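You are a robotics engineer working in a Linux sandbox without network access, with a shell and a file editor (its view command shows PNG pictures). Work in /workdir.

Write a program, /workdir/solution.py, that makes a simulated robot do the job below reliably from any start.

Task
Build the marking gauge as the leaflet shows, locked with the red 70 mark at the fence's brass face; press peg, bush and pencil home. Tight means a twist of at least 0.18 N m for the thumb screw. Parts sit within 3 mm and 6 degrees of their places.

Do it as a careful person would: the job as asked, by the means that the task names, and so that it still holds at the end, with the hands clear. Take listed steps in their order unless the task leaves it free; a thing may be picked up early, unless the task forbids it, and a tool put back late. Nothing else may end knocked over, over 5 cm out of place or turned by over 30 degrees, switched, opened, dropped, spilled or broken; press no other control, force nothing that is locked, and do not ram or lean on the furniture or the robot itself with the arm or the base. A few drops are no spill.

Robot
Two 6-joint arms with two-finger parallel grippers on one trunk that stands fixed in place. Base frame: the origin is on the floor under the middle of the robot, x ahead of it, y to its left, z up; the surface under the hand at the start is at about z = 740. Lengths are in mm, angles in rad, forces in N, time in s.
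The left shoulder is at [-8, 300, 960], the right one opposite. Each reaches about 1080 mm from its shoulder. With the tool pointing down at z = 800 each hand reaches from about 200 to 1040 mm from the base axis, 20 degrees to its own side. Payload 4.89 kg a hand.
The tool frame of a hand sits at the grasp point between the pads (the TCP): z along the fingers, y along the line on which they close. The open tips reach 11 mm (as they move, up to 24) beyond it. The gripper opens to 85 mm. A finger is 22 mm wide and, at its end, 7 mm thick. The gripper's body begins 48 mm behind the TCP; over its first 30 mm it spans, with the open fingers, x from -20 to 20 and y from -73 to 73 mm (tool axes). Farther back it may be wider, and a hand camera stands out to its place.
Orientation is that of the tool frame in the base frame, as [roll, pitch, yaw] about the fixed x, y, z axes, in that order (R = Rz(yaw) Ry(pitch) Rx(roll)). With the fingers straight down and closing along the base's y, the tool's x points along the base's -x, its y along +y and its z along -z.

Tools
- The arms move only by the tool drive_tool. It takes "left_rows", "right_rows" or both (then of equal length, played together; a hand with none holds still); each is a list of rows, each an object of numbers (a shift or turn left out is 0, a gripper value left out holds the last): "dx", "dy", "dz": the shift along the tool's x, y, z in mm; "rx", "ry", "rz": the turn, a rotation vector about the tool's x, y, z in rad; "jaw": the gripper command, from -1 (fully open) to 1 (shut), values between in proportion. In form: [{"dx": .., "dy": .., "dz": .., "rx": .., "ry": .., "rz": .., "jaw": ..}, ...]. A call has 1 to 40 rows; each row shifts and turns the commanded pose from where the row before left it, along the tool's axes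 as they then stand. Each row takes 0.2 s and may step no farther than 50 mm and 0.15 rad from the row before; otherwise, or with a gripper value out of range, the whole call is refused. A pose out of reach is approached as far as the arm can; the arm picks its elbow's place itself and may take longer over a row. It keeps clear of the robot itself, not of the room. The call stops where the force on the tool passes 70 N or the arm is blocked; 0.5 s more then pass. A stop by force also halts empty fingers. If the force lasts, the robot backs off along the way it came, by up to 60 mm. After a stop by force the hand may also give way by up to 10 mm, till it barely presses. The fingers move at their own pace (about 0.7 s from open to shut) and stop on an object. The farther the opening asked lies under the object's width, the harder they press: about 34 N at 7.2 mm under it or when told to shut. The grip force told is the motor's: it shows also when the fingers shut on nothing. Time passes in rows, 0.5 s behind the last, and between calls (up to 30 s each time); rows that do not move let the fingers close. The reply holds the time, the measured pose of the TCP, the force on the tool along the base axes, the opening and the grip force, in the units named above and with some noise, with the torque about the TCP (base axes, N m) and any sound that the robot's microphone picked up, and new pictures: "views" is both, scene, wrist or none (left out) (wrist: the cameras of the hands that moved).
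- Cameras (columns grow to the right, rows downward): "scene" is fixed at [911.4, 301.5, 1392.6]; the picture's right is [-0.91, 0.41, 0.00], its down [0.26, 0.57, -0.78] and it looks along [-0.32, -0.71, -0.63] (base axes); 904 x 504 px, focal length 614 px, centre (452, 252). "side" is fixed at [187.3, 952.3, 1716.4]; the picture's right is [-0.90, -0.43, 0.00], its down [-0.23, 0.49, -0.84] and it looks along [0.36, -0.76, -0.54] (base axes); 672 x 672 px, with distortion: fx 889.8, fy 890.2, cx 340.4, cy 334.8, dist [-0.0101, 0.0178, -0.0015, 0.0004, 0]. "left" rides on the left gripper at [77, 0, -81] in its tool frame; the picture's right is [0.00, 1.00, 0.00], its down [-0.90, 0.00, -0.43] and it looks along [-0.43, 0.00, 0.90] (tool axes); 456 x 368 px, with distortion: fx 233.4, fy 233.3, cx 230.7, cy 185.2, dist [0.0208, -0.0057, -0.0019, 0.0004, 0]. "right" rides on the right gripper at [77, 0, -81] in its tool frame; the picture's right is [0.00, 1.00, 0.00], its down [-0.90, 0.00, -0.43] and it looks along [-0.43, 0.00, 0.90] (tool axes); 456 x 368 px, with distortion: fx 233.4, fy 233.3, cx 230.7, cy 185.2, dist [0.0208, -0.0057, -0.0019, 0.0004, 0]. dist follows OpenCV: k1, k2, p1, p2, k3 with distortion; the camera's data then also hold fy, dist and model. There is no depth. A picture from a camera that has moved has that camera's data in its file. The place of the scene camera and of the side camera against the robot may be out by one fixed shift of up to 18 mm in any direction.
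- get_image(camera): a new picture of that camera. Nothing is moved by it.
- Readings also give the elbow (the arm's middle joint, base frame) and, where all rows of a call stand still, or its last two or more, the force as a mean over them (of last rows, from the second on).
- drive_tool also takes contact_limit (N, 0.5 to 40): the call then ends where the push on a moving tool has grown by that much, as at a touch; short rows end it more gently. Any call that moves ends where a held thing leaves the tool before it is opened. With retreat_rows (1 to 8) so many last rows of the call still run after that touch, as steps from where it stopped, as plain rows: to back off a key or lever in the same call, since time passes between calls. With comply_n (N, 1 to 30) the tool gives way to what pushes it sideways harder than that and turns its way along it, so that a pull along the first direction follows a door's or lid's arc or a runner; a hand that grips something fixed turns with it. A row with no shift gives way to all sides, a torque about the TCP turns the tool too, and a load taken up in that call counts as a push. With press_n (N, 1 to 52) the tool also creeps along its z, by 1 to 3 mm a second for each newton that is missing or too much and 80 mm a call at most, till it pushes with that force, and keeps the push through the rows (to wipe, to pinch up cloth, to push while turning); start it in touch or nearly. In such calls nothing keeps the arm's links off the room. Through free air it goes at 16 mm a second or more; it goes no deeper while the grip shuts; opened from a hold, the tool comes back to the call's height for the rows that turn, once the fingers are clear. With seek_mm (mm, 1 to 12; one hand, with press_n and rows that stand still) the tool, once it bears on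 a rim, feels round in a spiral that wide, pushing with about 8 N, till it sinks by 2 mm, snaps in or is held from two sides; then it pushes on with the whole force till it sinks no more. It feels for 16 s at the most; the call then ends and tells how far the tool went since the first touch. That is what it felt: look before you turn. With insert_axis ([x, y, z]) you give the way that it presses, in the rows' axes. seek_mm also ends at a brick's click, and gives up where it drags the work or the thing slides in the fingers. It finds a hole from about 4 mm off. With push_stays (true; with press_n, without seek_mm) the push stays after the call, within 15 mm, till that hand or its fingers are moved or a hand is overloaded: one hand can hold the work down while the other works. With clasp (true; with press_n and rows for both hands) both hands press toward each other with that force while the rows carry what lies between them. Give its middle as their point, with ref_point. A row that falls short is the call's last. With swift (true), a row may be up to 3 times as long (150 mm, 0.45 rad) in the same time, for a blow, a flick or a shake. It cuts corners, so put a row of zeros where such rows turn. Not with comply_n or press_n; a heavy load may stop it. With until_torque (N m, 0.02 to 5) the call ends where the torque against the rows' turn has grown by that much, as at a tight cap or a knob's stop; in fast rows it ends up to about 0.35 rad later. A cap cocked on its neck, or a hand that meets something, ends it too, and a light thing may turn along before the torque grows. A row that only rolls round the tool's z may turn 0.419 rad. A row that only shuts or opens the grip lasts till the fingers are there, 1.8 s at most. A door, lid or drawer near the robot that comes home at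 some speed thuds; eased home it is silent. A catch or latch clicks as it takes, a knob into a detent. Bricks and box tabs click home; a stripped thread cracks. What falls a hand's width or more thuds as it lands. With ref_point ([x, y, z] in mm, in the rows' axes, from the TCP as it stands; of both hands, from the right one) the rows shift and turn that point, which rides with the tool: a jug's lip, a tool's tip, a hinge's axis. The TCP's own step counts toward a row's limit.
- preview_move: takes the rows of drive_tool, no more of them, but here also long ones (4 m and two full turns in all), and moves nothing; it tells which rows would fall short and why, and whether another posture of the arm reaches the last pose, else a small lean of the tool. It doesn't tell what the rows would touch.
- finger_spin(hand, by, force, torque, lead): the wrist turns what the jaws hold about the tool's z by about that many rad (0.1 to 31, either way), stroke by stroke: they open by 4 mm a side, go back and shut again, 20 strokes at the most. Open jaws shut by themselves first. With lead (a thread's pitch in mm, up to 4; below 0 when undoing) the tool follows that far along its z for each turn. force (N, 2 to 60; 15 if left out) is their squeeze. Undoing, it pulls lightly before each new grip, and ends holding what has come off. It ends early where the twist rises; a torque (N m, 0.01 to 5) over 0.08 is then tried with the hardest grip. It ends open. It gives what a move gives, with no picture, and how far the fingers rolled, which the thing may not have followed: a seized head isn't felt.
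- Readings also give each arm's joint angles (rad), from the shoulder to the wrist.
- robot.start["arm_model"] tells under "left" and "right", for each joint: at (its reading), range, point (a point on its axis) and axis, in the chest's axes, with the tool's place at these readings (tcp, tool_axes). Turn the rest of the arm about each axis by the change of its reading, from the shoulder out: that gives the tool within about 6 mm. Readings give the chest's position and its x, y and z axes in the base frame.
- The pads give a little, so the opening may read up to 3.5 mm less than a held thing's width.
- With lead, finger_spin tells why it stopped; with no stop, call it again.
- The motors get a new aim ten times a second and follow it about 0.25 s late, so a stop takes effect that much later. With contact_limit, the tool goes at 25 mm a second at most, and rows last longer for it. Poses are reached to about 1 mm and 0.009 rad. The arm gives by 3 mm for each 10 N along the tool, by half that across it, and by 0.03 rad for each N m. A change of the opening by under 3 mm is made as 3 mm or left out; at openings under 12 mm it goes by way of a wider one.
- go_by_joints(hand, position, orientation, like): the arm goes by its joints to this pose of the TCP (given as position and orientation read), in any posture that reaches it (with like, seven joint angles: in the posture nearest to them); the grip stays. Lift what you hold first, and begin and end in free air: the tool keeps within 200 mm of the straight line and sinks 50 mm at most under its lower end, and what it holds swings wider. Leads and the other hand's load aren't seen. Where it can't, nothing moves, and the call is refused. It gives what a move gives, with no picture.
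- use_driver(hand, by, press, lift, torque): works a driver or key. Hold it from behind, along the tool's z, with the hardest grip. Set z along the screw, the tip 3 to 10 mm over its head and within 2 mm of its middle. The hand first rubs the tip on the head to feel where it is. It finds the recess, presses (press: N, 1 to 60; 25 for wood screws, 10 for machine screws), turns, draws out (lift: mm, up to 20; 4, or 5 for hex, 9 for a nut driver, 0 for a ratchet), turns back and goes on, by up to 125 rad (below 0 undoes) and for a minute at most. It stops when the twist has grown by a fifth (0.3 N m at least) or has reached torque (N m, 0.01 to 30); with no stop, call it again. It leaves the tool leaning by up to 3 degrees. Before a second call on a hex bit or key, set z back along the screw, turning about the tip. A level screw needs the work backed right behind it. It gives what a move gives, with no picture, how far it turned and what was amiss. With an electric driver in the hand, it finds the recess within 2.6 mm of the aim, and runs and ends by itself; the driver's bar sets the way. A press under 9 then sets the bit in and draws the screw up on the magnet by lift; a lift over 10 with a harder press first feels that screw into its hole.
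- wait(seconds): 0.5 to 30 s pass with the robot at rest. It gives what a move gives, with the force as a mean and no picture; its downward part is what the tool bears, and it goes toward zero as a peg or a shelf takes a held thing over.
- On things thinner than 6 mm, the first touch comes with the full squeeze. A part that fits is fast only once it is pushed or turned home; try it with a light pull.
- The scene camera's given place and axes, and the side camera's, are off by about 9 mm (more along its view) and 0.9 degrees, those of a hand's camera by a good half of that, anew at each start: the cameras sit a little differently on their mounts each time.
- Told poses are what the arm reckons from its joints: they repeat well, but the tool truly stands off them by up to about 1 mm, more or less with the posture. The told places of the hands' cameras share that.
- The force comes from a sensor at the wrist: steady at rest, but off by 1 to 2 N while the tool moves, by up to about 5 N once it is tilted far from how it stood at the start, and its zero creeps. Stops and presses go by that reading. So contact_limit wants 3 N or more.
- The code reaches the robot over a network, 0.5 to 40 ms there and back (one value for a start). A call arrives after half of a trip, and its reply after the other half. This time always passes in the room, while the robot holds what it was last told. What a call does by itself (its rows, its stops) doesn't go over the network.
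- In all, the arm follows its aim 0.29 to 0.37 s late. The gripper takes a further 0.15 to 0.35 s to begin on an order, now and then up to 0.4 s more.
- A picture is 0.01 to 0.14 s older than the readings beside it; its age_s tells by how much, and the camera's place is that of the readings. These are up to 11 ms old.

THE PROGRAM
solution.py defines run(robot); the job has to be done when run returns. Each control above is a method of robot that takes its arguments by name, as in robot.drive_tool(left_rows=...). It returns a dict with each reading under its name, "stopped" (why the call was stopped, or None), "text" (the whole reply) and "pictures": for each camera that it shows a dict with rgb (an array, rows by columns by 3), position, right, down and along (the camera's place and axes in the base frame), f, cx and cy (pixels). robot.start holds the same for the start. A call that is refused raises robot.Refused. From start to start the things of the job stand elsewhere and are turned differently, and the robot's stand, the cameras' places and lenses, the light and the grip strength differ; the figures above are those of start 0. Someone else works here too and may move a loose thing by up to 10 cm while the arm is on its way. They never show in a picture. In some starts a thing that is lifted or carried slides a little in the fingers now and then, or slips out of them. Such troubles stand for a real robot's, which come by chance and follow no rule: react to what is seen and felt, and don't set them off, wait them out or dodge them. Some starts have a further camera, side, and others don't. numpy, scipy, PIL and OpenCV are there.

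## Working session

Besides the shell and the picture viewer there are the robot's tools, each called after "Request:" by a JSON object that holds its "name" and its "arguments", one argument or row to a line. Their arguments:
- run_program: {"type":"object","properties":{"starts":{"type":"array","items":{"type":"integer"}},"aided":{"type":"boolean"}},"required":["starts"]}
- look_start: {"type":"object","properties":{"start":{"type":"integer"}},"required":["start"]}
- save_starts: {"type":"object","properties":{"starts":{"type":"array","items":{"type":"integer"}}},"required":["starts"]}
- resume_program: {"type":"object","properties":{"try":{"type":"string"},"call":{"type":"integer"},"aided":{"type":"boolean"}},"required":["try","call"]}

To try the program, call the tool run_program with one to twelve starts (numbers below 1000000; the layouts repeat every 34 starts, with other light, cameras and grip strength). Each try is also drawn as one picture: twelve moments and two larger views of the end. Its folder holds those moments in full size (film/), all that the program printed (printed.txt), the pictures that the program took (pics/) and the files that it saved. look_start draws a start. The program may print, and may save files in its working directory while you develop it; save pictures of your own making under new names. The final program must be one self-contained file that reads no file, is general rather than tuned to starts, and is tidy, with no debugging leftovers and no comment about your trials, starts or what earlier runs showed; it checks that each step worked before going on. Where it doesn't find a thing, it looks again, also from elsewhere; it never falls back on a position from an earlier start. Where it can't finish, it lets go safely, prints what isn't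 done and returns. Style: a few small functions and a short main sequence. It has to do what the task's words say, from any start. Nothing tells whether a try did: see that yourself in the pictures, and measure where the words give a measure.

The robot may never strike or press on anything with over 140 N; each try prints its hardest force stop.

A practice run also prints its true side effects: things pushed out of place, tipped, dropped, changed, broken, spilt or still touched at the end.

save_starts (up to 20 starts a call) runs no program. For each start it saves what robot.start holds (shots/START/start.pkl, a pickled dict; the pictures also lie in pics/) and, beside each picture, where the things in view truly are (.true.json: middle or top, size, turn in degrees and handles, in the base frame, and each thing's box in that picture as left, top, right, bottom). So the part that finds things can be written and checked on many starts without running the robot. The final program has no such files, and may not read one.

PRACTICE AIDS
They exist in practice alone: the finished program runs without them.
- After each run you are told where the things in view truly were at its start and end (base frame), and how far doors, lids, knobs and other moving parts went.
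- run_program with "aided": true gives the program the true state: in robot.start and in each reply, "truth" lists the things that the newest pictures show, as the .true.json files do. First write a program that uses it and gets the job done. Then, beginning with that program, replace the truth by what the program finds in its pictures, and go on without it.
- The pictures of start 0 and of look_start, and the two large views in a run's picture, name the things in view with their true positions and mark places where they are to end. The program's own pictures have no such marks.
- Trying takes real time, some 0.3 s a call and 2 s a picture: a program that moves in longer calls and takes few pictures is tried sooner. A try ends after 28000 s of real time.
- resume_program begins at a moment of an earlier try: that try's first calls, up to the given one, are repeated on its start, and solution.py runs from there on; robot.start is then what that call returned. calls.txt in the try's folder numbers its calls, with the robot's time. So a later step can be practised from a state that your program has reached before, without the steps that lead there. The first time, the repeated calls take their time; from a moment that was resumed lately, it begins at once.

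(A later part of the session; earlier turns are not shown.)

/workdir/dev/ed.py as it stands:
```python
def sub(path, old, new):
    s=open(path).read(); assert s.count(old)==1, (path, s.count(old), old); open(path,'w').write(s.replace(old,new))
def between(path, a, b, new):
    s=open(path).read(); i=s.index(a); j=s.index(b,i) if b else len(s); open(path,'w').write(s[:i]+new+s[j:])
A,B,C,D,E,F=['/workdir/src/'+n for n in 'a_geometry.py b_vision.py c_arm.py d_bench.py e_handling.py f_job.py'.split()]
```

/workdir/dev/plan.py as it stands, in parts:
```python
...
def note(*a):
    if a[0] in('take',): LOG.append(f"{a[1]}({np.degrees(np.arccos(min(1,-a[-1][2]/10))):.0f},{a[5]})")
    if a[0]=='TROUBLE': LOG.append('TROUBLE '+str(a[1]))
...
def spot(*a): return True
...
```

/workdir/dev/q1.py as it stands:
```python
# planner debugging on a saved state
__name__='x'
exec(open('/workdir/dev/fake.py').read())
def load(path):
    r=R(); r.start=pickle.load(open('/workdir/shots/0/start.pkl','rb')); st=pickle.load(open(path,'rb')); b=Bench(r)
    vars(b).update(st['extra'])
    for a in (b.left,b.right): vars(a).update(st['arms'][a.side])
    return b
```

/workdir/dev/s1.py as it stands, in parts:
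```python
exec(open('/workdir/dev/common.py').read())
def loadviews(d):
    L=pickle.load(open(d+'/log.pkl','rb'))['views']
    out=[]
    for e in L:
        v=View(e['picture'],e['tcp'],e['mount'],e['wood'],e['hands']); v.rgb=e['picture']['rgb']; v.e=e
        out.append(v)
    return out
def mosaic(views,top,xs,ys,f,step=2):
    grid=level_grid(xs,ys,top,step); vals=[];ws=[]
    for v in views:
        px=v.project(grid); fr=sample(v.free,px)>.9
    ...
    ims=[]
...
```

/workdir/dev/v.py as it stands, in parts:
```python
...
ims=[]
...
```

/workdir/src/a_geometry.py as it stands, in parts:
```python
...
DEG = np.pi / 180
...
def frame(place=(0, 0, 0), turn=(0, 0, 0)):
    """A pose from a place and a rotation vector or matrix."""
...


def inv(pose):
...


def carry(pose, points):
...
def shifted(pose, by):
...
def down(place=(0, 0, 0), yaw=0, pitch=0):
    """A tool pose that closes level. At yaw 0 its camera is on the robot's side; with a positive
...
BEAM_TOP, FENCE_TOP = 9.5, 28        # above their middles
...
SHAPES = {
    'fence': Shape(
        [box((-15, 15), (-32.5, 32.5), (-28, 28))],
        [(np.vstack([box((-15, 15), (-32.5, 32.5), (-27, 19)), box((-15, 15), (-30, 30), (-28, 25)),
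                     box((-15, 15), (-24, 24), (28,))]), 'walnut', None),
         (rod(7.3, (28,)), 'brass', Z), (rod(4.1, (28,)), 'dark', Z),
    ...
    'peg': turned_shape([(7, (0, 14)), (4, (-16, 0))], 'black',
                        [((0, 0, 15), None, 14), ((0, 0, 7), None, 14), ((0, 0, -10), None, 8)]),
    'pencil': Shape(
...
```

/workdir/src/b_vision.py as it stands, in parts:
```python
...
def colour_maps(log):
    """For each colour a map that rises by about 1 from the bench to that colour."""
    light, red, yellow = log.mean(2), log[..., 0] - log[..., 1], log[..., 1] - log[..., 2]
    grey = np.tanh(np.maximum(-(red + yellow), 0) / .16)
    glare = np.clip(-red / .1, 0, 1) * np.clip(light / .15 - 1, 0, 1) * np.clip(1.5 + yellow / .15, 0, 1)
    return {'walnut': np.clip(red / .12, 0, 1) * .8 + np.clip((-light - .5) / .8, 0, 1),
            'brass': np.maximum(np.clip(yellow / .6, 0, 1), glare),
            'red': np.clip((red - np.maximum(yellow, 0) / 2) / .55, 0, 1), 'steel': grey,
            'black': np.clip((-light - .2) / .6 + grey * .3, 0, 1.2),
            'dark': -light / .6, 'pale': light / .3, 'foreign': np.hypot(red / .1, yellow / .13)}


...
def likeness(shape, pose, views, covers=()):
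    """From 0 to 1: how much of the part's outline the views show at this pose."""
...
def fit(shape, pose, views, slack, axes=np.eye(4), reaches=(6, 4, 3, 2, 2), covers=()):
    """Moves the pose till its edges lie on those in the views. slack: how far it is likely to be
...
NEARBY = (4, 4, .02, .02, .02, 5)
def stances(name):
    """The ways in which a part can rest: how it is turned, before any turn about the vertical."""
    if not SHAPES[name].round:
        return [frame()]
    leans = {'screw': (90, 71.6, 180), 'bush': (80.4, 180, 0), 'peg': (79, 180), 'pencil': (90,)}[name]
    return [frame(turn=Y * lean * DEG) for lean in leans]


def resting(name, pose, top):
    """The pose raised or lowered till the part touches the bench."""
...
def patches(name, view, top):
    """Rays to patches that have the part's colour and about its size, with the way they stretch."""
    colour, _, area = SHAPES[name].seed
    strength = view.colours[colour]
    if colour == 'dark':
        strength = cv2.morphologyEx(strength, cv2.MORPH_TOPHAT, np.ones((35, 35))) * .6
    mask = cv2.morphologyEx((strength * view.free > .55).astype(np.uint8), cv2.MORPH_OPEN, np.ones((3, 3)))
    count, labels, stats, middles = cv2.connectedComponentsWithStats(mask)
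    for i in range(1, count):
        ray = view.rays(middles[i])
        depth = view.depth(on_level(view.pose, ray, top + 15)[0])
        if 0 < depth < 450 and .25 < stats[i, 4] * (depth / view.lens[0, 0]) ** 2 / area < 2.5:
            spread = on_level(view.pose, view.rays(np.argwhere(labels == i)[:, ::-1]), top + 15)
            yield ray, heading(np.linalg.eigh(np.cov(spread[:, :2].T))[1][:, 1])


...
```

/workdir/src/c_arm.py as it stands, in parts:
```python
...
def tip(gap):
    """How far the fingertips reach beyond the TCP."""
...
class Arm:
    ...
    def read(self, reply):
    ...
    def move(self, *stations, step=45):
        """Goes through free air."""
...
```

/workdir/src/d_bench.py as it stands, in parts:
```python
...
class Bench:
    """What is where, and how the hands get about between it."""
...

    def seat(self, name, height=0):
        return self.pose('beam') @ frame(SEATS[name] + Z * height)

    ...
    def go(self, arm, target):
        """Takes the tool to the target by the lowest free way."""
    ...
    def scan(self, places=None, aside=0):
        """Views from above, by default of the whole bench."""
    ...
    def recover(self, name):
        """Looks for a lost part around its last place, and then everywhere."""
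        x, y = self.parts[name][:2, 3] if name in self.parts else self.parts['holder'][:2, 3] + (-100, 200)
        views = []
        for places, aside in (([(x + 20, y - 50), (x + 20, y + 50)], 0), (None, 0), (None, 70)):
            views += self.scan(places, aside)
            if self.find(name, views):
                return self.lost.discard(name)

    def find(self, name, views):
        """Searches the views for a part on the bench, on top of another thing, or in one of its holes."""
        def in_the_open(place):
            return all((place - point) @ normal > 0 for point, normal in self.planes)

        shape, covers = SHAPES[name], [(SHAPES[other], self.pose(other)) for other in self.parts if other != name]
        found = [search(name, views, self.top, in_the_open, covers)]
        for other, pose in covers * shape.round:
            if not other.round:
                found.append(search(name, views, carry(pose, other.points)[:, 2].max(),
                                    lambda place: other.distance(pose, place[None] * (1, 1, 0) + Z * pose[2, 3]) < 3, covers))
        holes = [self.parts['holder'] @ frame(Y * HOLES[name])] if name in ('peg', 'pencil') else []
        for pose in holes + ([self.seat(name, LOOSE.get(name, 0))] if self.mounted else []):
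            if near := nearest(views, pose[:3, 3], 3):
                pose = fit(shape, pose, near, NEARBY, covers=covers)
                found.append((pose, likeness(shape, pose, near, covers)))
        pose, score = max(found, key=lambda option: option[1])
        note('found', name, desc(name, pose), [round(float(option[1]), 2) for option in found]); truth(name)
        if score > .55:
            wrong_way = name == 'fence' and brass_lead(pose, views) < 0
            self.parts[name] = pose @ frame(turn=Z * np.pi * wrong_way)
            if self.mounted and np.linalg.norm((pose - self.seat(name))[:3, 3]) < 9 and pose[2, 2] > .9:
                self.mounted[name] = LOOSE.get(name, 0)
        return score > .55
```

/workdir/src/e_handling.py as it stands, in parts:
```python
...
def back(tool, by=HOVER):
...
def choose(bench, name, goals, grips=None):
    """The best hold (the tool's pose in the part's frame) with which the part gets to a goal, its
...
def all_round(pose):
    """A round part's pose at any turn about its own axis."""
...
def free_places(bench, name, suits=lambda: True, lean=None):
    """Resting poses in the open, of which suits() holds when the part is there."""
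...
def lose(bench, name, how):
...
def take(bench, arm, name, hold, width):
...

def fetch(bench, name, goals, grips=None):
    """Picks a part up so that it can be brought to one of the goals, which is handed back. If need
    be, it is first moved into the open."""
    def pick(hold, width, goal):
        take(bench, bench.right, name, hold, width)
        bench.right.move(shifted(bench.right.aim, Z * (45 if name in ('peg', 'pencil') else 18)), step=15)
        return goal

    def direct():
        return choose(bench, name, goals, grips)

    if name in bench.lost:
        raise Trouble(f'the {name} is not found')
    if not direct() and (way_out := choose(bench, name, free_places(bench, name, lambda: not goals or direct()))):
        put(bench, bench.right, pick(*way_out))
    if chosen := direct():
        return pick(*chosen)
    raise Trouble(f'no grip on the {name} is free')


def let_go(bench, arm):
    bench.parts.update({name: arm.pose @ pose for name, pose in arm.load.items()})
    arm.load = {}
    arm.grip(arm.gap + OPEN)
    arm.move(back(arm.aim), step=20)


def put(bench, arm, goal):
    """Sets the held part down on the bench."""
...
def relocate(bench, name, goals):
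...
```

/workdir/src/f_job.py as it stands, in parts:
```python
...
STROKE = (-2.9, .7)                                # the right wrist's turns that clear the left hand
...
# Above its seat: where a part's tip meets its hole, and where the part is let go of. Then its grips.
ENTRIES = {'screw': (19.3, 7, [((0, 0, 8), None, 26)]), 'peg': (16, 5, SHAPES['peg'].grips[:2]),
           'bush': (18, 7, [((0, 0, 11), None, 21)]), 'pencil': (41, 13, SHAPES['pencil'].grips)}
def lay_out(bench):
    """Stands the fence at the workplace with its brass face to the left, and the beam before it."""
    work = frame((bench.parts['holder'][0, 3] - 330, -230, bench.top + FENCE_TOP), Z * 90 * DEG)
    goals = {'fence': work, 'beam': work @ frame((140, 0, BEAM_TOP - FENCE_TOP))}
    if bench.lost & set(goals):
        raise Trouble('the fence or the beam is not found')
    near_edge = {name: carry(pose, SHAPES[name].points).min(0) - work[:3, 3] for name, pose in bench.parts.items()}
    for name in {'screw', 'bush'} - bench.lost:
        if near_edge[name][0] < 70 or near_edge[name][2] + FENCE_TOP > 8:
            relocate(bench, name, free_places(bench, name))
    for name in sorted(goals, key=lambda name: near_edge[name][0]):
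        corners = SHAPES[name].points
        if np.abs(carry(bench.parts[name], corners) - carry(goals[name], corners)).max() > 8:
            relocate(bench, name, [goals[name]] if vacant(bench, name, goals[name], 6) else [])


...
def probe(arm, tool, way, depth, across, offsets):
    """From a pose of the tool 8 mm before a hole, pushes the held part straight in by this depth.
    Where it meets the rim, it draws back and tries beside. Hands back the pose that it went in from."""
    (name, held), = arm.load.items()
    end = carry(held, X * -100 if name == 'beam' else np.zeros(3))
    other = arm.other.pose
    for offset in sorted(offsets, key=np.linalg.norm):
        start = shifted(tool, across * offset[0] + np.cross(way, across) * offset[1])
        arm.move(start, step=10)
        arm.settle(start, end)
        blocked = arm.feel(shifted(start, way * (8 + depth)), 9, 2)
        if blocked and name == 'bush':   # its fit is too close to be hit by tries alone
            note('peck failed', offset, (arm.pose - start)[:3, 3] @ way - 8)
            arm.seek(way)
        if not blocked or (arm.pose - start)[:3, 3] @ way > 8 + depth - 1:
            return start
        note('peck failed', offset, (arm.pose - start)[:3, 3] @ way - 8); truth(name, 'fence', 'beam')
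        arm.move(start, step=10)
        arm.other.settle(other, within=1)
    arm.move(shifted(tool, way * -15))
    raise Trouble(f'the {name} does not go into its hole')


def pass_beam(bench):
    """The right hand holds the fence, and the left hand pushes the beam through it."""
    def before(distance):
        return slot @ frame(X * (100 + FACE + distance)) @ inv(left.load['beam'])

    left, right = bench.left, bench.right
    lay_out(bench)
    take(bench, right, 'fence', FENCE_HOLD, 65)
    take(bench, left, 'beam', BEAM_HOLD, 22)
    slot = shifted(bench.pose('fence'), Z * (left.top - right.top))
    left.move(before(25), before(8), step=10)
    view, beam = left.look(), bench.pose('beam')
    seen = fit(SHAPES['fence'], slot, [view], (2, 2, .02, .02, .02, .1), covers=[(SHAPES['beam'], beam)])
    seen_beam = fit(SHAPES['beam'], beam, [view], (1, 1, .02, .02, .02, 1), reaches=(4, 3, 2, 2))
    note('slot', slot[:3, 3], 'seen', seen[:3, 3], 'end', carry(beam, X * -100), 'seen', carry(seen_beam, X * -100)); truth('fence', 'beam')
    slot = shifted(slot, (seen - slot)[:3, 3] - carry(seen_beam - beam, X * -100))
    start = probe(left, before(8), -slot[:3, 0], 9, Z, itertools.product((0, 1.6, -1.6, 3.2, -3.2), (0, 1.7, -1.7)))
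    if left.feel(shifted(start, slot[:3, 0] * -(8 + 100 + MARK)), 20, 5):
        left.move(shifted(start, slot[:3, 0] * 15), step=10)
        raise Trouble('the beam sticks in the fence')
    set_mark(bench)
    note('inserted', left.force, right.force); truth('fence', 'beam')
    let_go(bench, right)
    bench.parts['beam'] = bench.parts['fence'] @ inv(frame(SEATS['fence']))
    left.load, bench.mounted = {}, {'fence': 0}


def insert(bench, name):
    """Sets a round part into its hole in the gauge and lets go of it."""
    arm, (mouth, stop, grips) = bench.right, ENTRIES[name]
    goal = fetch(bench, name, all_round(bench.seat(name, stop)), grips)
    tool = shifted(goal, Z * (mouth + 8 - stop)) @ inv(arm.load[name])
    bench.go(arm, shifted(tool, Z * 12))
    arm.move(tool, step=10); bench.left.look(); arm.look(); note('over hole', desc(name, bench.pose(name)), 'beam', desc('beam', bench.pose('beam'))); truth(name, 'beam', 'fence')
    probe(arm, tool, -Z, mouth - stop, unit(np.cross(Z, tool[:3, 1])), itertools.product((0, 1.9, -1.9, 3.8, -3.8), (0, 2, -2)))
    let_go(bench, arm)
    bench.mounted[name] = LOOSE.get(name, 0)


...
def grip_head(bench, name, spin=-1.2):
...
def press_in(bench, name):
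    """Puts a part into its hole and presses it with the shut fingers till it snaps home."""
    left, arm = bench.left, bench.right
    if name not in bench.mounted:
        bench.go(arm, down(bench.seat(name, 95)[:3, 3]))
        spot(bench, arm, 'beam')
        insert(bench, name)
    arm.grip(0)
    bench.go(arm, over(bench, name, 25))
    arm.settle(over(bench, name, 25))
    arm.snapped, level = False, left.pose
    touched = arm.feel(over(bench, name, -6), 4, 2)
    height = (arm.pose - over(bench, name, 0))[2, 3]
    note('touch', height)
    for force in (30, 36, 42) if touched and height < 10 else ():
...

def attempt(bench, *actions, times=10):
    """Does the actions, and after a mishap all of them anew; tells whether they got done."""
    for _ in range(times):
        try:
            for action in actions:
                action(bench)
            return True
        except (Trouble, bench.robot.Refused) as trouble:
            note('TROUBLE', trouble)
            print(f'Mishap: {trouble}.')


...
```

View /tmp/a.png

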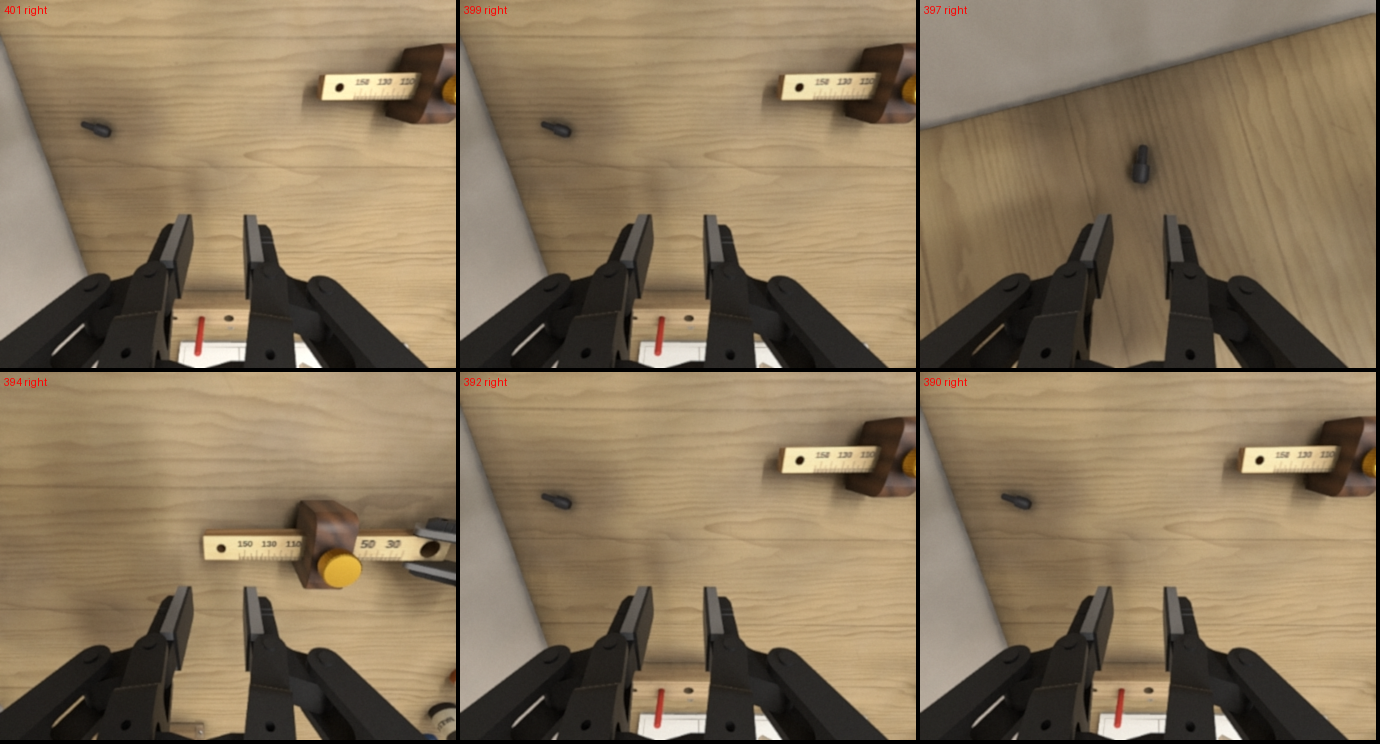

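```bash
cd /workdir && export OMP_NUM_THREADS=1 && python3 - <<'E'
exec(open('dev/ed.py').read())
sub(B,"'peg': (79, 180)","'peg': (90, 180)")
sub(A,"[((0, 0, 15), None, 14), ((0, 0, 7), None, 14), ((0, 0, -10), None, 8)]","[((0, 0, 9), None, 14), ((0, 0, -1), Z, 30), ((0, 0, -10), None, 8)]")
sub(F,"SHAPES['peg'].grips[:2]","SHAPES['peg'].grips[:1]")
E
cat > /tmp/t2.py <<'E'
__name__='x'
exec(open('/workdir/dev/s1.py').read())
def maps(v):
    log=v.log-v.wood.astype(np.float32)
    light, red, yellow = log.mean(2), log[..., 0] - log[..., 1], log[..., 1] - log[..., 2]
    grey = np.tanh(np.maximum(-(red + yellow), 0) / .16)
    g2=np.clip(-(red+yellow)/.45,0,1)
    return dict(old=np.clip((-light - .2) / .6 + grey * .3, 0, 1.2),
      a=np.clip(-light/1.5,0,1)*.6+g2*.7, b=np.clip(-light/1.0-.2,0,1.2)*.6+g2*.6, c=np.clip(-light/.8-.2,0,2)*.5+g2*.8, d=np.clip(-light/.6-.3,0,1)*g2*1.2)
for run in ('032_start66','032_start43','032_start54','032_start46','032_start61','032_start38'):
    V=loadviews('runs/'+run); top=V[-1].e['top']; st=pickle.load(open(f'runs/{run}/step0.state','rb'))
    for l in open(f'runs/{run}/notes.txt'):
        if 'spot right peg' in l or 'found peg' in l:
            n=int(l[1:].split()[0]); v=min(V,key=lambda v:abs(v.e['n']-n)); t=v.e['truth']['stop peg']
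            if t['tilt']>45:
                poses=[frame(t['centre'],Z*(t['yaw']+s)*DEG)@frame(turn=Y*90*DEG)@frame(Z*1) for s in (90,-90)]; cov=[]
            else: poses=[st['parts']['peg']]; cov=[(SHAPES['holder'],st['parts']['holder'])]
            out=[]
            for k,m in maps(v).items():
                v.colours['black']=m.astype(np.float32)
                r=[(likeness(SHAPES['peg'],p:=fit(SHAPES['peg'],q,[v],NEARBY,reaches=(8,6,4,3,2,2),covers=cov),[v],cov),p) for q in poses]
                s,p=max(r,key=lambda x:x[0]); out.append(f'{k} {s:.2f}/{min(x[0] for x in r):.2f} {(carry(p,-Z)-t["centre"])[:2]}')
            print(run[-2:],n,l.split()[2],' | '.join(out))
E
python3 /tmp/t2.py
```

```text
66 211 spot old 0.80/0.80 [ 0.2 -1.3] | a 0.63/0.63 [-0.2 -2. ] | b 0.73/0.73 [ 0.  -1.7] | c 0.73/0.73 [-0.  -1.8] | d 0.53/0.53 [-0.1 -2.3]
66 226 found old 0.84/0.63 [-0.1  0.7] | a 0.72/0.54 [-0.7  1.4] | b 0.75/0.53 [-0.5  1.3] | c 0.77/0.58 [-0.6  1.3] | d 0.60/0.51 [-1.3  1.9]
66 231 spot old 0.85/0.47 [ 1.1 -0.4] | a 0.76/0.41 [0.7 0.4] | b 0.76/0.39 [0.7 0.3] | c 0.79/0.42 [0.4 0.6] | d 0.67/0.38 [0.2 0.6]
66 246 found old 0.85/0.59 [-0.6  0.7] | a 0.70/0.49 [-1.2  1.6] | b 0.73/0.52 [-1.   1.4] | c 0.75/0.57 [-1.   1.5] | d 0.58/0.43 [-1.6  2.3]
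66 251 spot old 0.83/0.48 [ 0.5 -0.5] | a 0.75/0.34 [-0.   0.5] | b 0.77/0.28 [0.1 0.1] | c 0.79/0.33 [-0.2  0.4] | d 0.67/0.29 [-0.3  0.7]
66 266 found old 0.81/0.62 [-1.   1.1] | a 0.69/0.53 [-1.5  1.9] | b 0.70/0.50 [-1.4  1.7] | c 0.73/0.59 [-1.4  1.7] | d 0.56/0.45 [-1.9  2.5]
66 271 spot old 0.85/0.51 [-0.2 -0.4] | a 0.75/0.43 [-0.6  0.6] | b 0.78/0.41 [-0.6  0.3] | c 0.79/0.44 [-0.9  0.7] | d 0.65/0.41 [-0.9  1.1]
66 286 found old 0.82/0.64 [-0.9  1.4] | a 0.70/0.51 [-1.4  2.2] | b 0.70/0.50 [-1.4  2. ] | c 0.73/0.58 [-1.3  2.1] | d 0.58/0.43 [-1.9  2.7]
66 291 spot old 0.84/0.41 [ 0.6 -0.6] | a 0.76/0.44 [0.1 0.3] | b 0.77/0.44 [ 0.4 -0.2] | c 0.79/0.48 [-0.5  0.8] | d 0.67/0.43 [-0.6  1.1]
66 301 found old 0.85/0.58 [0.1 1.5] | a 0.70/0.51 [-0.6  2.6] | b 0.73/0.51 [-0.4  2.3] | c 0.75/0.55 [-0.5  2.4] | d 0.59/0.53 [-1.1  3.1]
66 306 spot old 0.85/0.45 [ 1.  -0.2] | a 0.75/0.39 [0.7 0.8] | b 0.77/0.37 [0.6 0.5] | c 0.78/0.41 [0.2 1.1] | d 0.66/0.35 [-0.2  1.4]
66 321 found old 0.85/0.59 [-0.8  0.7] | a 0.69/0.52 [-1.3  1.8] | b 0.73/0.54 [-1.3  1.5] | c 0.75/0.63 [-1.3  1.6] | d 0.58/0.51 [-1.7  2.5]
66 326 spot old 0.85/0.47 [-0.1 -0.6] | a 0.76/0.43 [-0.3  0.1] | b 0.78/0.41 [-0.4 -0.1] | c 0.79/0.45 [-0.8  0.4] | d 0.67/0.41 [-0.6  0.6]
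66 335 found old 0.84/0.61 [-0.5  1.4] | a 0.69/0.52 [-1.   2.4] | b 0.70/0.52 [-0.8  2.1] | c 0.73/0.57 [-0.8  2.1] | d 0.56/0.43 [-1.4  3. ]
66 340 spot old 0.83/0.47 [ 0.2 -0.1] | a 0.76/0.41 [-0.2  0.9] | b 0.80/0.40 [-0.1  0.4] | c 0.81/0.44 [-0.5  0.9] | d 0.70/0.34 [-0.4  1.2]
66 383 found old 0.00/0.00 [0. 0.] | a 0.00/0.00 [0. 0.] | b 0.00/0.00 [0. 0.] | c 0.00/0.00 [0. 0.] | d 0.00/0.00 [0. 0.]
66 388 spot old 0.41/0.40 [1.6 0.8] | a 0.69/0.39 [-0.1  0.4] | b 0.73/0.42 [-0.1  0.4] | c 0.81/0.47 [-0.2  0.2] | d 0.72/0.41 [0.1 0.1]
66 392 found old 0.77/0.52 [-0.2  0.9] | a 0.73/0.44 [-0.7  0.4] | b 0.78/0.49 [-0.8 -0.5] | c 0.78/0.54 [-0.8 -1. ] | d 0.64/0.46 [-1.4 -2.8]
66 397 spot old 0.35/0.34 [2.  0.4] | a 0.69/0.40 [-0.1  0.3] | b 0.71/0.43 [-0.1  0.3] | c 0.80/0.48 [-0.2 -0. ] | d 0.76/0.37 [0.1 0. ]
66 401 found old 0.82/0.57 [-0.4  0.5] | a 0.72/0.45 [-0.7  0.5] | b 0.78/0.49 [-0.8 -0.5] | c 0.78/0.56 [-0.8 -1.1] | d 0.64/0.46 [-1.5 -3. ]
43 257 spot old 0.81/0.81 [0.5 0.1] | a 0.70/0.70 [ 0.3 -0.4] | b 0.80/0.80 [0.5 0.2] | c 0.82/0.82 [0.4 0.3] | d 0.66/0.66 [ 0.2 -0.6]
43 272 found old 0.39/0.22 [0.1 0.9] | a 0.37/0.30 [-1.  1.] | b 0.39/0.30 [-0.9  1. ] | c 0.39/0.31 [-1.   0.9] | d 0.37/0.36 [0.9 1.5]
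43 277 spot old 0.41/0.41 [3.2 1. ] | a 0.56/0.27 [-0.1  0.5] | b 0.57/0.31 [0.1 0.5] | c 0.64/0.36 [0.  0.6] | d 0.57/0.30 [-0.3  0.6]
43 281 found old 0.37/0.23 [-0.1  0.7] | a 0.39/0.29 [-1.   0.8] | b 0.41/0.28 [-0.8  0.7] | c 0.41/0.31 [-0.9  0.7] | d 0.38/0.37 [-1.4  0.7]
54 237 spot old 0.81/0.81 [ 0.6 -0.7] | a 0.64/0.64 [ 0.5 -1.5] | b 0.74/0.74 [ 0.7 -1.3] | c 0.74/0.74 [ 0.6 -1.3] | d 0.58/0.58 [ 0.8 -1.7]
46 217 spot old 0.78/0.78 [-0.4 -1.5] | a 0.64/0.64 [-0.9 -2. ] | b 0.72/0.72 [-0.8 -1.8] | c 0.73/0.73 [-0.9 -1.9] | d 0.54/0.54 [-0.9 -2.2]
61 209 spot old 0.80/0.80 [-0.1 -0.2] | a 0.66/0.66 [-0.1 -1.2] | b 0.75/0.75 [ 0.  -0.8] | c 0.76/0.76 [ 0.1 -0.9] | d 0.54/0.54 [-0.3 -1.7]
38 235 spot old 0.80/0.80 [ 0.1 -0.5] | a 0.64/0.64 [ 0.3 -1.3] | b 0.77/0.77 [ 0.2 -0.6] | c 0.80/0.80 [ 0.2 -0.3] | d 0.42/0.42 [-1.1 -0.8]
```

```bash
cd /workdir && export OMP_NUM_THREADS=1 && python3 - <<'E'
s=open('/tmp/t2.py').read()
i=s.index("      a=np.clip"); j=s.index("for run in")
s=s[:i]+"      e=np.clip((-light - .2) / .6,0,3) + grey * .3, f=np.clip((-light - .2) / .7,0,3) + g2 * .5, g=np.clip((-light - .2) / .6,0,3), h=np.clip((-light - .2) / .8,0,3) + g2 * .5)\n"+s[j:]
s=s.replace("if 'spot right peg' in l or 'found peg' in l:","if ('spot right peg' in l or 'found peg' in l) and not 232<int(l[1:].split()[0])<330*(run[-2:]=='66'):")
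open('/tmp/t2.py','w').write(s)
E
python3 /tmp/t2.py; python3 dev/v.py 032_start43 270 272 277 279 281 283
```

```text
66 211 spot old 0.80/0.80 [ 0.2 -1.3] | e 0.80/0.80 [ 0.  -1.2] | f 0.80/0.80 [ 0.  -1.4] | g 0.80/0.80 [ 0.  -1.2] | h 0.80/0.80 [-0.  -1.4]
66 226 found old 0.84/0.63 [-0.1  0.7] | e 0.84/0.64 [-0.2  0.9] | f 0.83/0.63 [-0.3  1. ] | g 0.83/0.56 [-0.2  0.9] | h 0.81/0.61 [-0.3  1. ]
66 231 spot old 0.85/0.47 [ 1.1 -0.4] | e 0.86/0.44 [ 0.8 -0. ] | f 0.85/0.46 [0.6 0.3] | g 0.81/0.42 [ 1.3 -0.6] | h 0.84/0.43 [0.6 0.2]
66 335 found old 0.84/0.61 [-0.5  1.4] | e 0.82/0.62 [-0.6  1.6] | f 0.79/0.62 [-0.6  1.7] | g 0.81/0.51 [-0.5  1.5] | h 0.78/0.58 [-0.7  1.8]
66 340 spot old 0.83/0.47 [ 0.2 -0.1] | e 0.88/0.44 [-0.   0.1] | f 0.87/0.47 [-0.   0.2] | g 0.84/0.40 [ 0.2 -0.2] | h 0.86/0.46 [-0.1  0.2]
66 383 found old 0.00/0.00 [0. 0.] | e 0.00/0.00 [0. 0.] | f 0.00/0.00 [0. 0.] | g 0.00/0.00 [0. 0.] | h 0.00/0.00 [0. 0.]
66 388 spot old 0.41/0.40 [1.6 0.8] | e 0.85/0.61 [-0.2  0.5] | f 0.84/0.57 [-0.3  0.4] | g 0.74/0.49 [-0.2  0.4] | h 0.83/0.53 [-0.2  0.3]
66 392 found old 0.77/0.52 [-0.2  0.9] | e 0.88/0.66 [-0.5 -0.3] | f 0.87/0.66 [-0.5 -0.4] | g 0.88/0.63 [-0.5 -0.2] | h 0.86/0.64 [-0.5 -0.4]
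66 397 spot old 0.35/0.34 [2.  0.4] | e 0.81/0.64 [-0.1  0.3] | f 0.81/0.60 [-0.1  0.2] | g 0.68/0.42 [-0.   0.3] | h 0.80/0.57 [-0.1  0.1]
66 401 found old 0.82/0.57 [-0.4  0.5] | e 0.88/0.67 [-0.5 -0.5] | f 0.87/0.65 [-0.6 -0.6] | g 0.88/0.60 [-0.5 -0.5] | h 0.87/0.64 [-0.6 -0.6]
43 257 spot old 0.81/0.81 [0.5 0.1] | e 0.82/0.82 [0.5 0.3] | f 0.82/0.82 [0.4 0.3] | g 0.82/0.82 [0.5 0.3] | h 0.82/0.82 [0.5 0.3]
43 272 found old 0.39/0.22 [0.1 0.9] | e 0.40/0.28 [-0.5  1. ] | f 0.40/0.30 [-0.6  1. ] | g 0.40/0.25 [-0.5  1. ] | h 0.40/0.29 [-0.7  1. ]
43 277 spot old 0.41/0.41 [3.2 1. ] | e 0.66/0.49 [0.6 0.4] | f 0.65/0.45 [0.5 0.4] | g 0.62/0.51 [0.7 0.3] | h 0.63/0.41 [0.4 0.4]
43 281 found old 0.37/0.23 [-0.1  0.7] | e 0.41/0.27 [-0.5  0.7] | f 0.41/0.29 [-0.6  0.7] | g 0.41/0.28 [-0.3  0.8] | h 0.41/0.28 [-0.6  0.7]
54 237 spot old 0.81/0.81 [ 0.6 -0.7] | e 0.81/0.81 [ 0.5 -0.7] | f 0.81/0.81 [ 0.5 -0.9] | g 0.81/0.81 [ 0.5 -0.7] | h 0.81/0.81 [ 0.5 -1. ]
46 217 spot old 0.78/0.78 [-0.4 -1.5] | e 0.80/0.80 [-0.6 -1.4] | f 0.80/0.80 [-0.7 -1.5] | g 0.80/0.80 [-0.6 -1.4] | h 0.80/0.80 [-0.7 -1.6]
61 209 spot old 0.80/0.80 [-0.1 -0.2] | e 0.80/0.80 [ 0.1 -0.3] | f 0.80/0.80 [ 0.1 -0.4] | g 0.80/0.80 [ 0.1 -0.3] | h 0.80/0.80 [ 0.1 -0.4]
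38 235 spot old 0.80/0.80 [ 0.1 -0.5] | e 0.82/0.82 [ 0.1 -0.1] | f 0.82/0.82 [ 0.1 -0.2] | g 0.82/0.82 [ 0.1 -0.1] | h 0.82/0.82 [ 0.1 -0.2]
```

View /tmp/a.png

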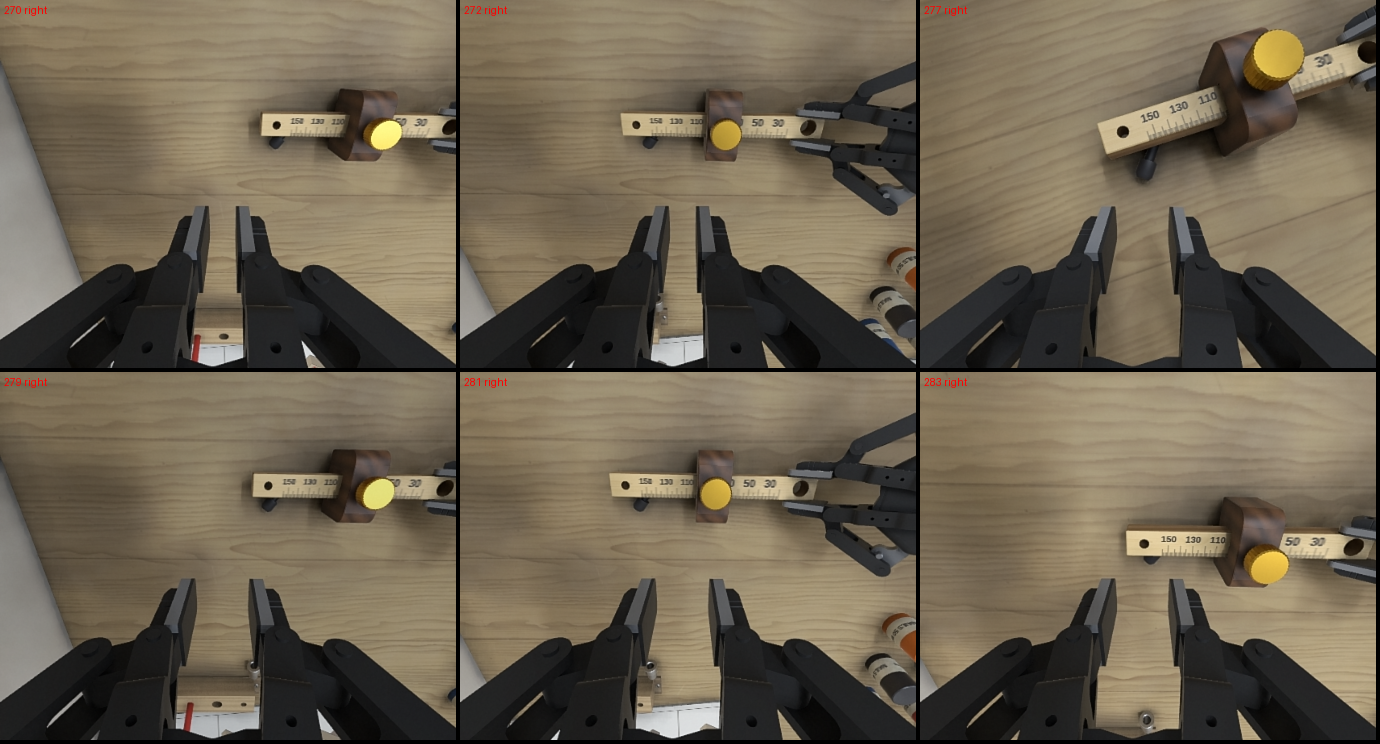

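```bash
cd /workdir && cat > dev/res.py <<'E'
import sys,re,glob,numpy as np
np.set_printoptions(precision=1,suppress=True)
num=lambda s:np.array([float(x) for x in re.findall(r'-?\d+\.?\d*',s)])
sc={}
for d in sorted(sum((glob.glob(f'runs/{a}*') for a in sys.argv[1:]),[])):
    L=open(d+'/notes.txt').read().split('\n'); out=[]
    for i,l in enumerate(L):
        if 'over hole' in l and 'TRUE' in L[i+1]:
            b=num(l.split('over hole')[1]); t=num(L[i+1].split('TRUE')[1]); out.append(f'{L[i+1].split()[3][:3]}{(t[:3]-b[:3]).round().astype(int).tolist()}t{t[4]:.0f}'.replace(' ',''))
        if '] found' in l: sc.setdefault(l.split()[3],[]).append(num(l[l.rindex('['):]).max())
    print(d[5:],' '.join(out))
for k,v in sc.items(): print(k,np.sort(v)[:8].round(2).tolist(),len(v))
E
python3 dev/res.py 031 032
```

```text
031_start0 scr[0,0,0]t0 peg[0,1,0]t0 bus[1,-2,-1]t2 pen[3,-2,22]t168 pen[0,-1,0]t1
031_start20 scr[1,0,0]t1 peg[0,1,0]t1 bus[0,-1,0]t1 bus[0,-1,0]t1 bus[-1,-1,0]t3 pen[0,1,-2]t1
031_start26 scr[0,0,0]t1 peg[0,0,-1]t1 bus[-1,0,1]t1 pen[1,0,-1]t1
031_start3 scr[1,0,0]t0 peg[1,0,-2]t0 bus[1,-1,0]t2 pen[2,0,0]t2
031_start33 scr[0,-1,1]t0 peg[1,0,0]t0 bus[0,0,1]t1 pen[-1,0,0]t1
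031_start8 scr[0,0,0]t1 peg[1,1,0]t1 bus[0,0,1]t1 pen[0,0,0]t2
032_start34 scr[1,0,-1]t1 peg[1,0,-1]t0 bus[0,-1,0]t2 pen[0,0,-2]t1
032_start36 scr[1,0,-1]t0 peg[2,0,0]t0 bus[0,0,1]t1 pen[2,0,0]t1
032_start38 scr[0,0,0]t0 peg[0,0,1]t0 bus[0,0,1]t1 pen[1,0,1]t2
032_start40 scr[0,0,0]t0 peg[1,1,0]t1 bus[1,0,1]t1 pen[2,0,0]t2
032_start41 scr[0,0,0]t0 peg[0,1,-1]t0 bus[0,0,0]t1 pen[0,0,-1]t1
032_start43 scr[-1,0,-1]t0
032_start44 scr[0,0,0]t0 peg[0,0,0]t0 bus[1,0,1]t1 pen[0,-1,0]t1
032_start46 scr[0,0,0]t1 peg[1,1,0]t1 bus[0,2,-1]t1 pen[1,1,0]t1
032_start54 scr[0,0,1]t0 peg[1,1,0]t2 bus[0,-1,0]t1 pen[2,0,0]t1
032_start56 scr[0,0,0]t1 peg[0,0,0]t1 bus[1,0,0]t1 pen[1,0,0]t1
032_start61 scr[0,0,0]t1 peg[1,0,0]t1 bus[1,0,0]t3 pen[1,0,-1]t1
032_start66 scr[0,0,0]t1 peg[0,0,0]t10
fence [0.4, 0.8, 0.83, 0.85, 0.85, 0.89, 0.91, 0.91] 21
beam [0.32, 0.58, 0.82, 0.92, 0.96, 0.97, 0.97, 0.97] 29
screw [0.88, 0.9, 0.92, 0.94, 0.94, 0.94, 0.94, 0.94] 21
bush [0.66, 0.68, 0.73, 0.74, 0.75, 0.76, 0.76, 0.77] 21
pencil [0.67, 0.67, 0.67, 0.69] 4
peg [0.72, 0.76, 0.78, 0.84, 0.85, 0.91, 0.91, 0.92] 12
```

```bash
cd /workdir && grep -A3 "found beam.*0.58" runs/03[12]*/notes.txt | cut -c1-200; grep -h -A1 "found bush" runs/03[12]*/notes.txt | grep -A1 "\[0.6" | cut -c1-150; grep -B4 -A3 "beam is not in the fingers" runs/032_start4[01]/notes.txt | cut -c21-230
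```

```text
runs/032_start40/notes.txt:[72 t113] found beam [ 716.2 -467.8  749.7] yaw 75.2 tilt 0.0 [0.58]
runs/032_start40/notes.txt-[72 t113]    TRUE beam [546.0, -151.0, 749.0] -105.0 0 {'foot_top_z': [740.0, 759.0]}
runs/032_start40/notes.txt-[72 t113] take beam hold [-83.5  -0.   19.3] width 22 along [-1.  -3.7 -9.2]
runs/032_start40/notes.txt-[75 t126] spot right beam [ 719.6 -468.7  749.7] yaw 72.8 tilt 0.0 0.03 moved [ 3.4 -0.9 -0. ]
[51 t76] found bush [ 850.  -190.6  751. ] yaw -146.3 tilt 80.4 [0.66, 0.32, 0.0, 0.0]
[51 t76]    TRUE bush [849.0, -190.0, 750.0] -144.0 80 {'foot_top_z': [737.0, 762.0]}
es.txt-[54 t92] spot right beam [ 642.5 -158.   749.7] yaw -95.3 tilt 0.0 0.94 moved [-0.7 -0.5 -0. ]
es.txt-[54 t92]    TRUE beam [643.0, -158.0, 749.0] -95.0 0 {'foot_top_z': [740.0, 759.0]}
es.txt-[60 t99]     drive_tool right {'contact_limit': 8} [641.7, -157.8, 767.0] F [0.2, -0.4, 0.3] M [0.06, 0.03, 0.01] gap 36.9 
es.txt-[65 t104] gripped right 0.0 of 22 [-0.6 -0.1 -0.2]
es.txt:[67 t107] TROUBLE the beam is not in the fingers
es.txt-[72 t113] found beam [ 716.2 -467.8  749.7] yaw 75.2 tilt 0.0 [0.58]
es.txt-[72 t113]    TRUE beam [546.0, -151.0, 749.0] -105.0 0 {'foot_top_z': [740.0, 759.0]}
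es.txt-[72 t113] take beam hold [-83.5  -0.   19.3] width 22 along [-1.  -3.7 -9.2]

es.txt-[70 t113] take beam hold [ 0.   0.  17.9] width 22 along [ -0.   0. -10.]
es.txt-[73 t117] spot right beam [ 767.3 -214.3  750.7] yaw 67.9 tilt 0.0 0.95 moved [ 0.1 -0.1 -0. ]
es.txt-[73 t117]    TRUE beam [767.0, -214.0, 749.0] 68.0 0 {'foot_top_z': [740.0, 759.0]}
es.txt-[75 t120]     drive_tool right {'contact_limit': 8} [767.1, -214.6, 782.6] F [0.0, -0.2, 1.6] M [0.03, 0.05, 0.0] gap 35.8 stopped in row 5 (right hand): TOUCH
es.txt:[76 t121] TROUBLE the beam is not in the fingers
es.txt-[81 t126] found beam [ 814.3 -133.3  750.7] yaw 69.4 tilt 0.0 [0.97]
es.txt-[81 t126]    TRUE beam [815.0, -133.0, 749.0] 69.0 0 {'foot_top_z': [740.0, 759.0]}
es.txt-[81 t126] take beam hold [-0.   0.  17.9] width 22 along [ -0.   0. -10.]
```

```bash
cd /workdir && python3 - <<'E'
exec(open('dev/ed.py').read())
sub(B,"'black': np.clip((-light - .2) / .6 + grey * .3, 0, 1.2),","'black': np.maximum(-light - .2, 0) / .6 + grey * .3,")
sub(B,"    if colour == 'dark':\n","    if colour in ('dark', 'black'):\n")
sub(D,'''        for places, aside in (([(x + 20, y - 50), (x + 20, y + 50)], 0), (None, 0), (None, 70)):
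            views += self.scan(places, aside)
            if self.find(name, views):''','''        for places, aside, enough in (([(x + 20, y - 50), (x + 20, y + 50)], 0, .7), (None, 0, .62), (None, 70, .55)):
            views += self.scan(places, aside)
            if self.find(name, views, enough):''')
sub(D,"def find(self, name, views):","def find(self, name, views, enough=.62):")
sub(D,"        if score > .55:\n","        if score > enough:\n")
sub(D,"        return score > .55","        return score > enough")
between(E,"def fetch(","def let_go(",'''def make_room(bench, name):
    """The left hand slides the gauge away from a part that may have rolled against it or under it."""
    gauge, part = bench.parts['beam'], bench.parts.get(name, bench.parts['holder'])
    by = X * 50 * np.sign((gauge - part)[0, 3])
    if abs((shifted(gauge, by) - bench.workplace())[0, 3]) < 115:
        bench.left.move(shifted(bench.left.aim, by), step=8)
        bench.parts['beam'] = shifted(gauge, by)


def fetch(bench, name, goals, grips=None):
    """Picks a part up so that it can be brought to one of the goals, which is handed back. If need
    be, it is first moved into the open."""
    def pick(hold, width, goal):
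        take(bench, bench.right, name, hold, width)
        bench.right.move(shifted(bench.right.aim, Z * (45 if name in ('peg', 'pencil') else 18)), step=15)
        return goal

    def direct():
        return choose(bench, name, goals, grips)

    if name not in bench.lost:
        if not direct() and (way_out := choose(bench, name, free_places(bench, name, lambda: not goals or direct()))):
            put(bench, bench.right, pick(*way_out))
        if chosen := direct():
            return pick(*chosen)
    if bench.mounted:
        make_room(bench, name)
    raise lose(bench, name, 'found where it can be gripped')


''')
sub(D,'''    def seat(self, name, height=0):''','''    def workplace(self):
        """Where the fence is to stand, with its brass face to the left."""
        return frame((self.parts['holder'][0, 3] - 330, -230, self.top + FENCE_TOP), Z * 90 * DEG)

    def seat(self, name, height=0):''')
sub(F,'''    """Stands the fence at the workplace with its brass face to the left, and the beam before it."""
    work = frame((bench.parts['holder'][0, 3] - 330, -230, bench.top + FENCE_TOP), Z * 90 * DEG)
''','''    """Stands the fence at the workplace, and lays the beam before it."""
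    work = bench.workplace()
''')
sub(F,'''    goal = fetch(bench, name, all_round(bench.seat(name, stop)), grips)
''','''    bench.go(arm, down(bench.seat(name, 0)[:3, 3] * (1, 1, 0) + Z * (bench.top + 140)))
    spot(bench, arm, 'fence' if name == 'screw' else 'beam')
    goal = fetch(bench, name, all_round(bench.seat(name, stop)), grips)
''')
sub(F,"bench.go(arm, down(bench.seat(name, 0)[:3, 3] * (1, 1, 0) + Z * (bench.top + 140)))","bench.go(arm, down(bench.seat(name, 95)[:3, 3]))")
sub(F,'''        bench.go(arm, down(bench.seat(name, 95)[:3, 3]))
        spot(bench, arm, 'beam')
        insert(bench, name)''','''        insert(bench, name)''')
sub(F,"if blocked and name == 'bush':   # its fit is too close to be hit by tries alone","if blocked and name in ('peg', 'bush'):   # close fits, in a gauge that no longer gives")
sub(F,'''    left, right = bench.left, bench.right
    grip_head(bench, 'screw', STROKE[0] + .2)
''','''    def clear():
        return np.linalg.norm((bench.parts['bush'] - bench.parts['beam'])[:2, 3]) > 125

    left, right = bench.left, bench.right
    if 'bush' not in bench.lost and not clear():
        relocate(bench, 'bush', free_places(bench, 'bush', clear))
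    grip_head(bench, 'screw', STROKE[0] + .2)
''')
sub(F,"def attempt(bench, *actions, times=10):","def attempt(bench, *actions, times=14):")
E
cat > dev/xdrop.py <<'E'


# ---- injected drops (practice only)
import random as _rnd
_go=Bench.go; _budget={}
def _go_drop(self,arm,target):
    if not _budget: _rnd.seed(int(abs(self.top*1e4))); _budget.update(screw=2,peg=2,bush=2,pencil=2,fence=1,beam=1)
    name=[*arm.load][0] if arm.load else None
    if name and _budget[name] and _rnd.random()<.7:
        _budget[name]-=1; robot=arm.robot
        class Dropper:
            def drive_tool(_,right_rows,**kw):
                moving=[i for i,r in enumerate(right_rows) if abs(r['dx'])+abs(r['dy'])+abs(r['dz'])>.5]
                k=_rnd.choice(moving[len(moving)//3:]); rows=[dict(r) for r in right_rows[:k+3]]
                rows[k]['jaw']=float(np.clip(1-(arm.gap+14)/42.5,-1,1))
                robot.drive_tool(right_rows=rows); robot.drive_tool(right_rows=[{'dz':-40}]*2 if name in('fence','beam') else [{'dz':-10}])
                r=robot.drive_tool(right_rows=[{'jaw':1}]); r['stopped']='INJECTED: the held thing left the tool'; note('DROP',name,r['right_position']); return r
        arm.robot=Dropper()
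        try: return _go(self,arm,target)
        finally: arm.robot=robot
    return _go(self,arm,target)
Bench.go=_go_drop
E
export OMP_NUM_THREADS=1; cat dev/plan.py | head -60; nproc
```

```text
exec(open('/workdir/dev/fake.py').read())
LOG=[]
def note(*a):
    if a[0] in('take',): LOG.append(f"{a[1]}({np.degrees(np.arccos(min(1,-a[-1][2]/10))):.0f},{a[5]})")
    if a[0]=='TROUBLE': LOG.append('TROUBLE '+str(a[1]))
def truth(*a): pass
def save_state(*a): pass
def drive(self,rows,**o):
    self.pose=self.aim; self.rows=getattr(self,'rows',0)+len(rows)+2.5
    if 'jaw' in rows[0]:
        g=(1-rows[0]['jaw'])*42.5; self.gap=max(g,getattr(self,'want',0)) if g<1 else g
    if 'press_n' in o: self.snapped=True
Arm.drive=drive; Arm.look=lambda s:None
_c=close_on
def close_on(arm,tool,width):
    arm.want=width; r=_c(arm,tool,width); arm.want=0; return r
def spot(*a): return True
def mark_error(*a): return 0
def fit(shape,pose,*a,**k): return pose
def tighten(arm): return .3
_f=Arm.feel
def feel(self,target,force=5,step=3):
    _f(self,target,force,step); return force==4
Arm.feel=feel
def sim(st):
    b=fake(st); b.robot.Refused=Trouble; LOG.clear(); t0=time.time()
    b.left.aim=b.left.pose; b.right.pose=b.right.aim=down((b.parts['holder'][0,3]-100,-380,1000))
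    for name,step in STEPS[1:]:
        if not attempt(b,step,times=1): break
    print(st,' '.join(LOG),f'rows {b.right.rows*.2:.0f}s cpu {time.time()-t0:.0f}s',flush=True)
if __name__=='__main__':
    for st in (map(int,sys.argv[1:]) if sys.argv[1:] else range(34)): sim(st)
1
```

```bash
cd /workdir && export OMP_NUM_THREADS=1 && python3 dev/plan.py 0 3 9 32 && cat > /tmp/t3.py <<'E'
exec(open('/workdir/dev/q1.py').read())
b=load('runs/032_start66/step2.state'); b.left.pose=b.left.aim
g=ENTRIES['peg']
print(choose(b,'peg',all_round(b.seat('peg',g[1])),g[2])[0][:3,2:].T)
for place,yaw in (((465,-315),128),((450,-568),-108),((600,-300),0),((600,-300),180),((600,-300),90),((425,-300),140)):
    b.parts['peg']=resting('peg',frame((*place,0),Z*(yaw+180)*DEG)@frame(turn=Y*90*DEG),b.top)
    t=time.time(); r=choose(b,'peg',all_round(b.seat('peg',g[1])),g[2])
    if r:
        hold=r[0]; tool=b.parts['peg']@hold; print(place,yaw,'tip',carry(hold,Z*tip(14)),'along',hold[:3,2],'pt in tool',carry(inv(hold),Z*9),round(time.time()-t,1))
    else:
        r=choose(b,'peg',free_places(b,'peg')); print(place,yaw,'indirect',r and (r[1],(b.parts['peg']@r[0])[:3,2]),round(time.time()-t,1))
E
python3 /tmp/t3.py
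```

```text
0 beam(0,22) fence(23,30) fence(0,65) beam(52,22) screw(30,26) peg(15,14) bush(37,21) pencil(8,10) rows 280s cpu 4s
3 bush(8,21) fence(0,65) beam(0,22) fence(0,65) beam(52,22) screw(30,26) peg(15,14) bush(38,21) pencil(0,10) rows 313s cpu 4s
9 beam(0,22) fence(0,65) fence(0,65) beam(52,22) screw(45,26) peg(15,14) bush(23,21) pencil(8,10) rows 272s cpu 3s
32 fence(0,65) beam(0,22) fence(0,65) beam(52,22) screw(0,26) screw(38,26) peg(15,14) bush(0,21) bush(38,21) pencil(0,10) rows 314s cpu 5s
[[ 0.  -0.1 -1. ]
 [-0.6  2.3 26.9]]
(465, -315) 128 indirect (14, array([-0., -0., -1.])) 0.4
(450, -568) -108 tip [-5.4  0.   2.4] along [ 0.5  0.  -0.9] pt in tool [-8.  -0.  21.1] 0.2
(600, -300) 0 indirect (14, array([ 0., -0., -1.])) 0.3
(600, -300) 180 indirect (14, array([ 0.,  0., -1.])) 0.3
(600, -300) 90 indirect (14, array([-0.,  0., -1.])) 0.4
(425, -300) 140 indirect (14, array([-0.1,  0.1, -1. ])) 0.4
```

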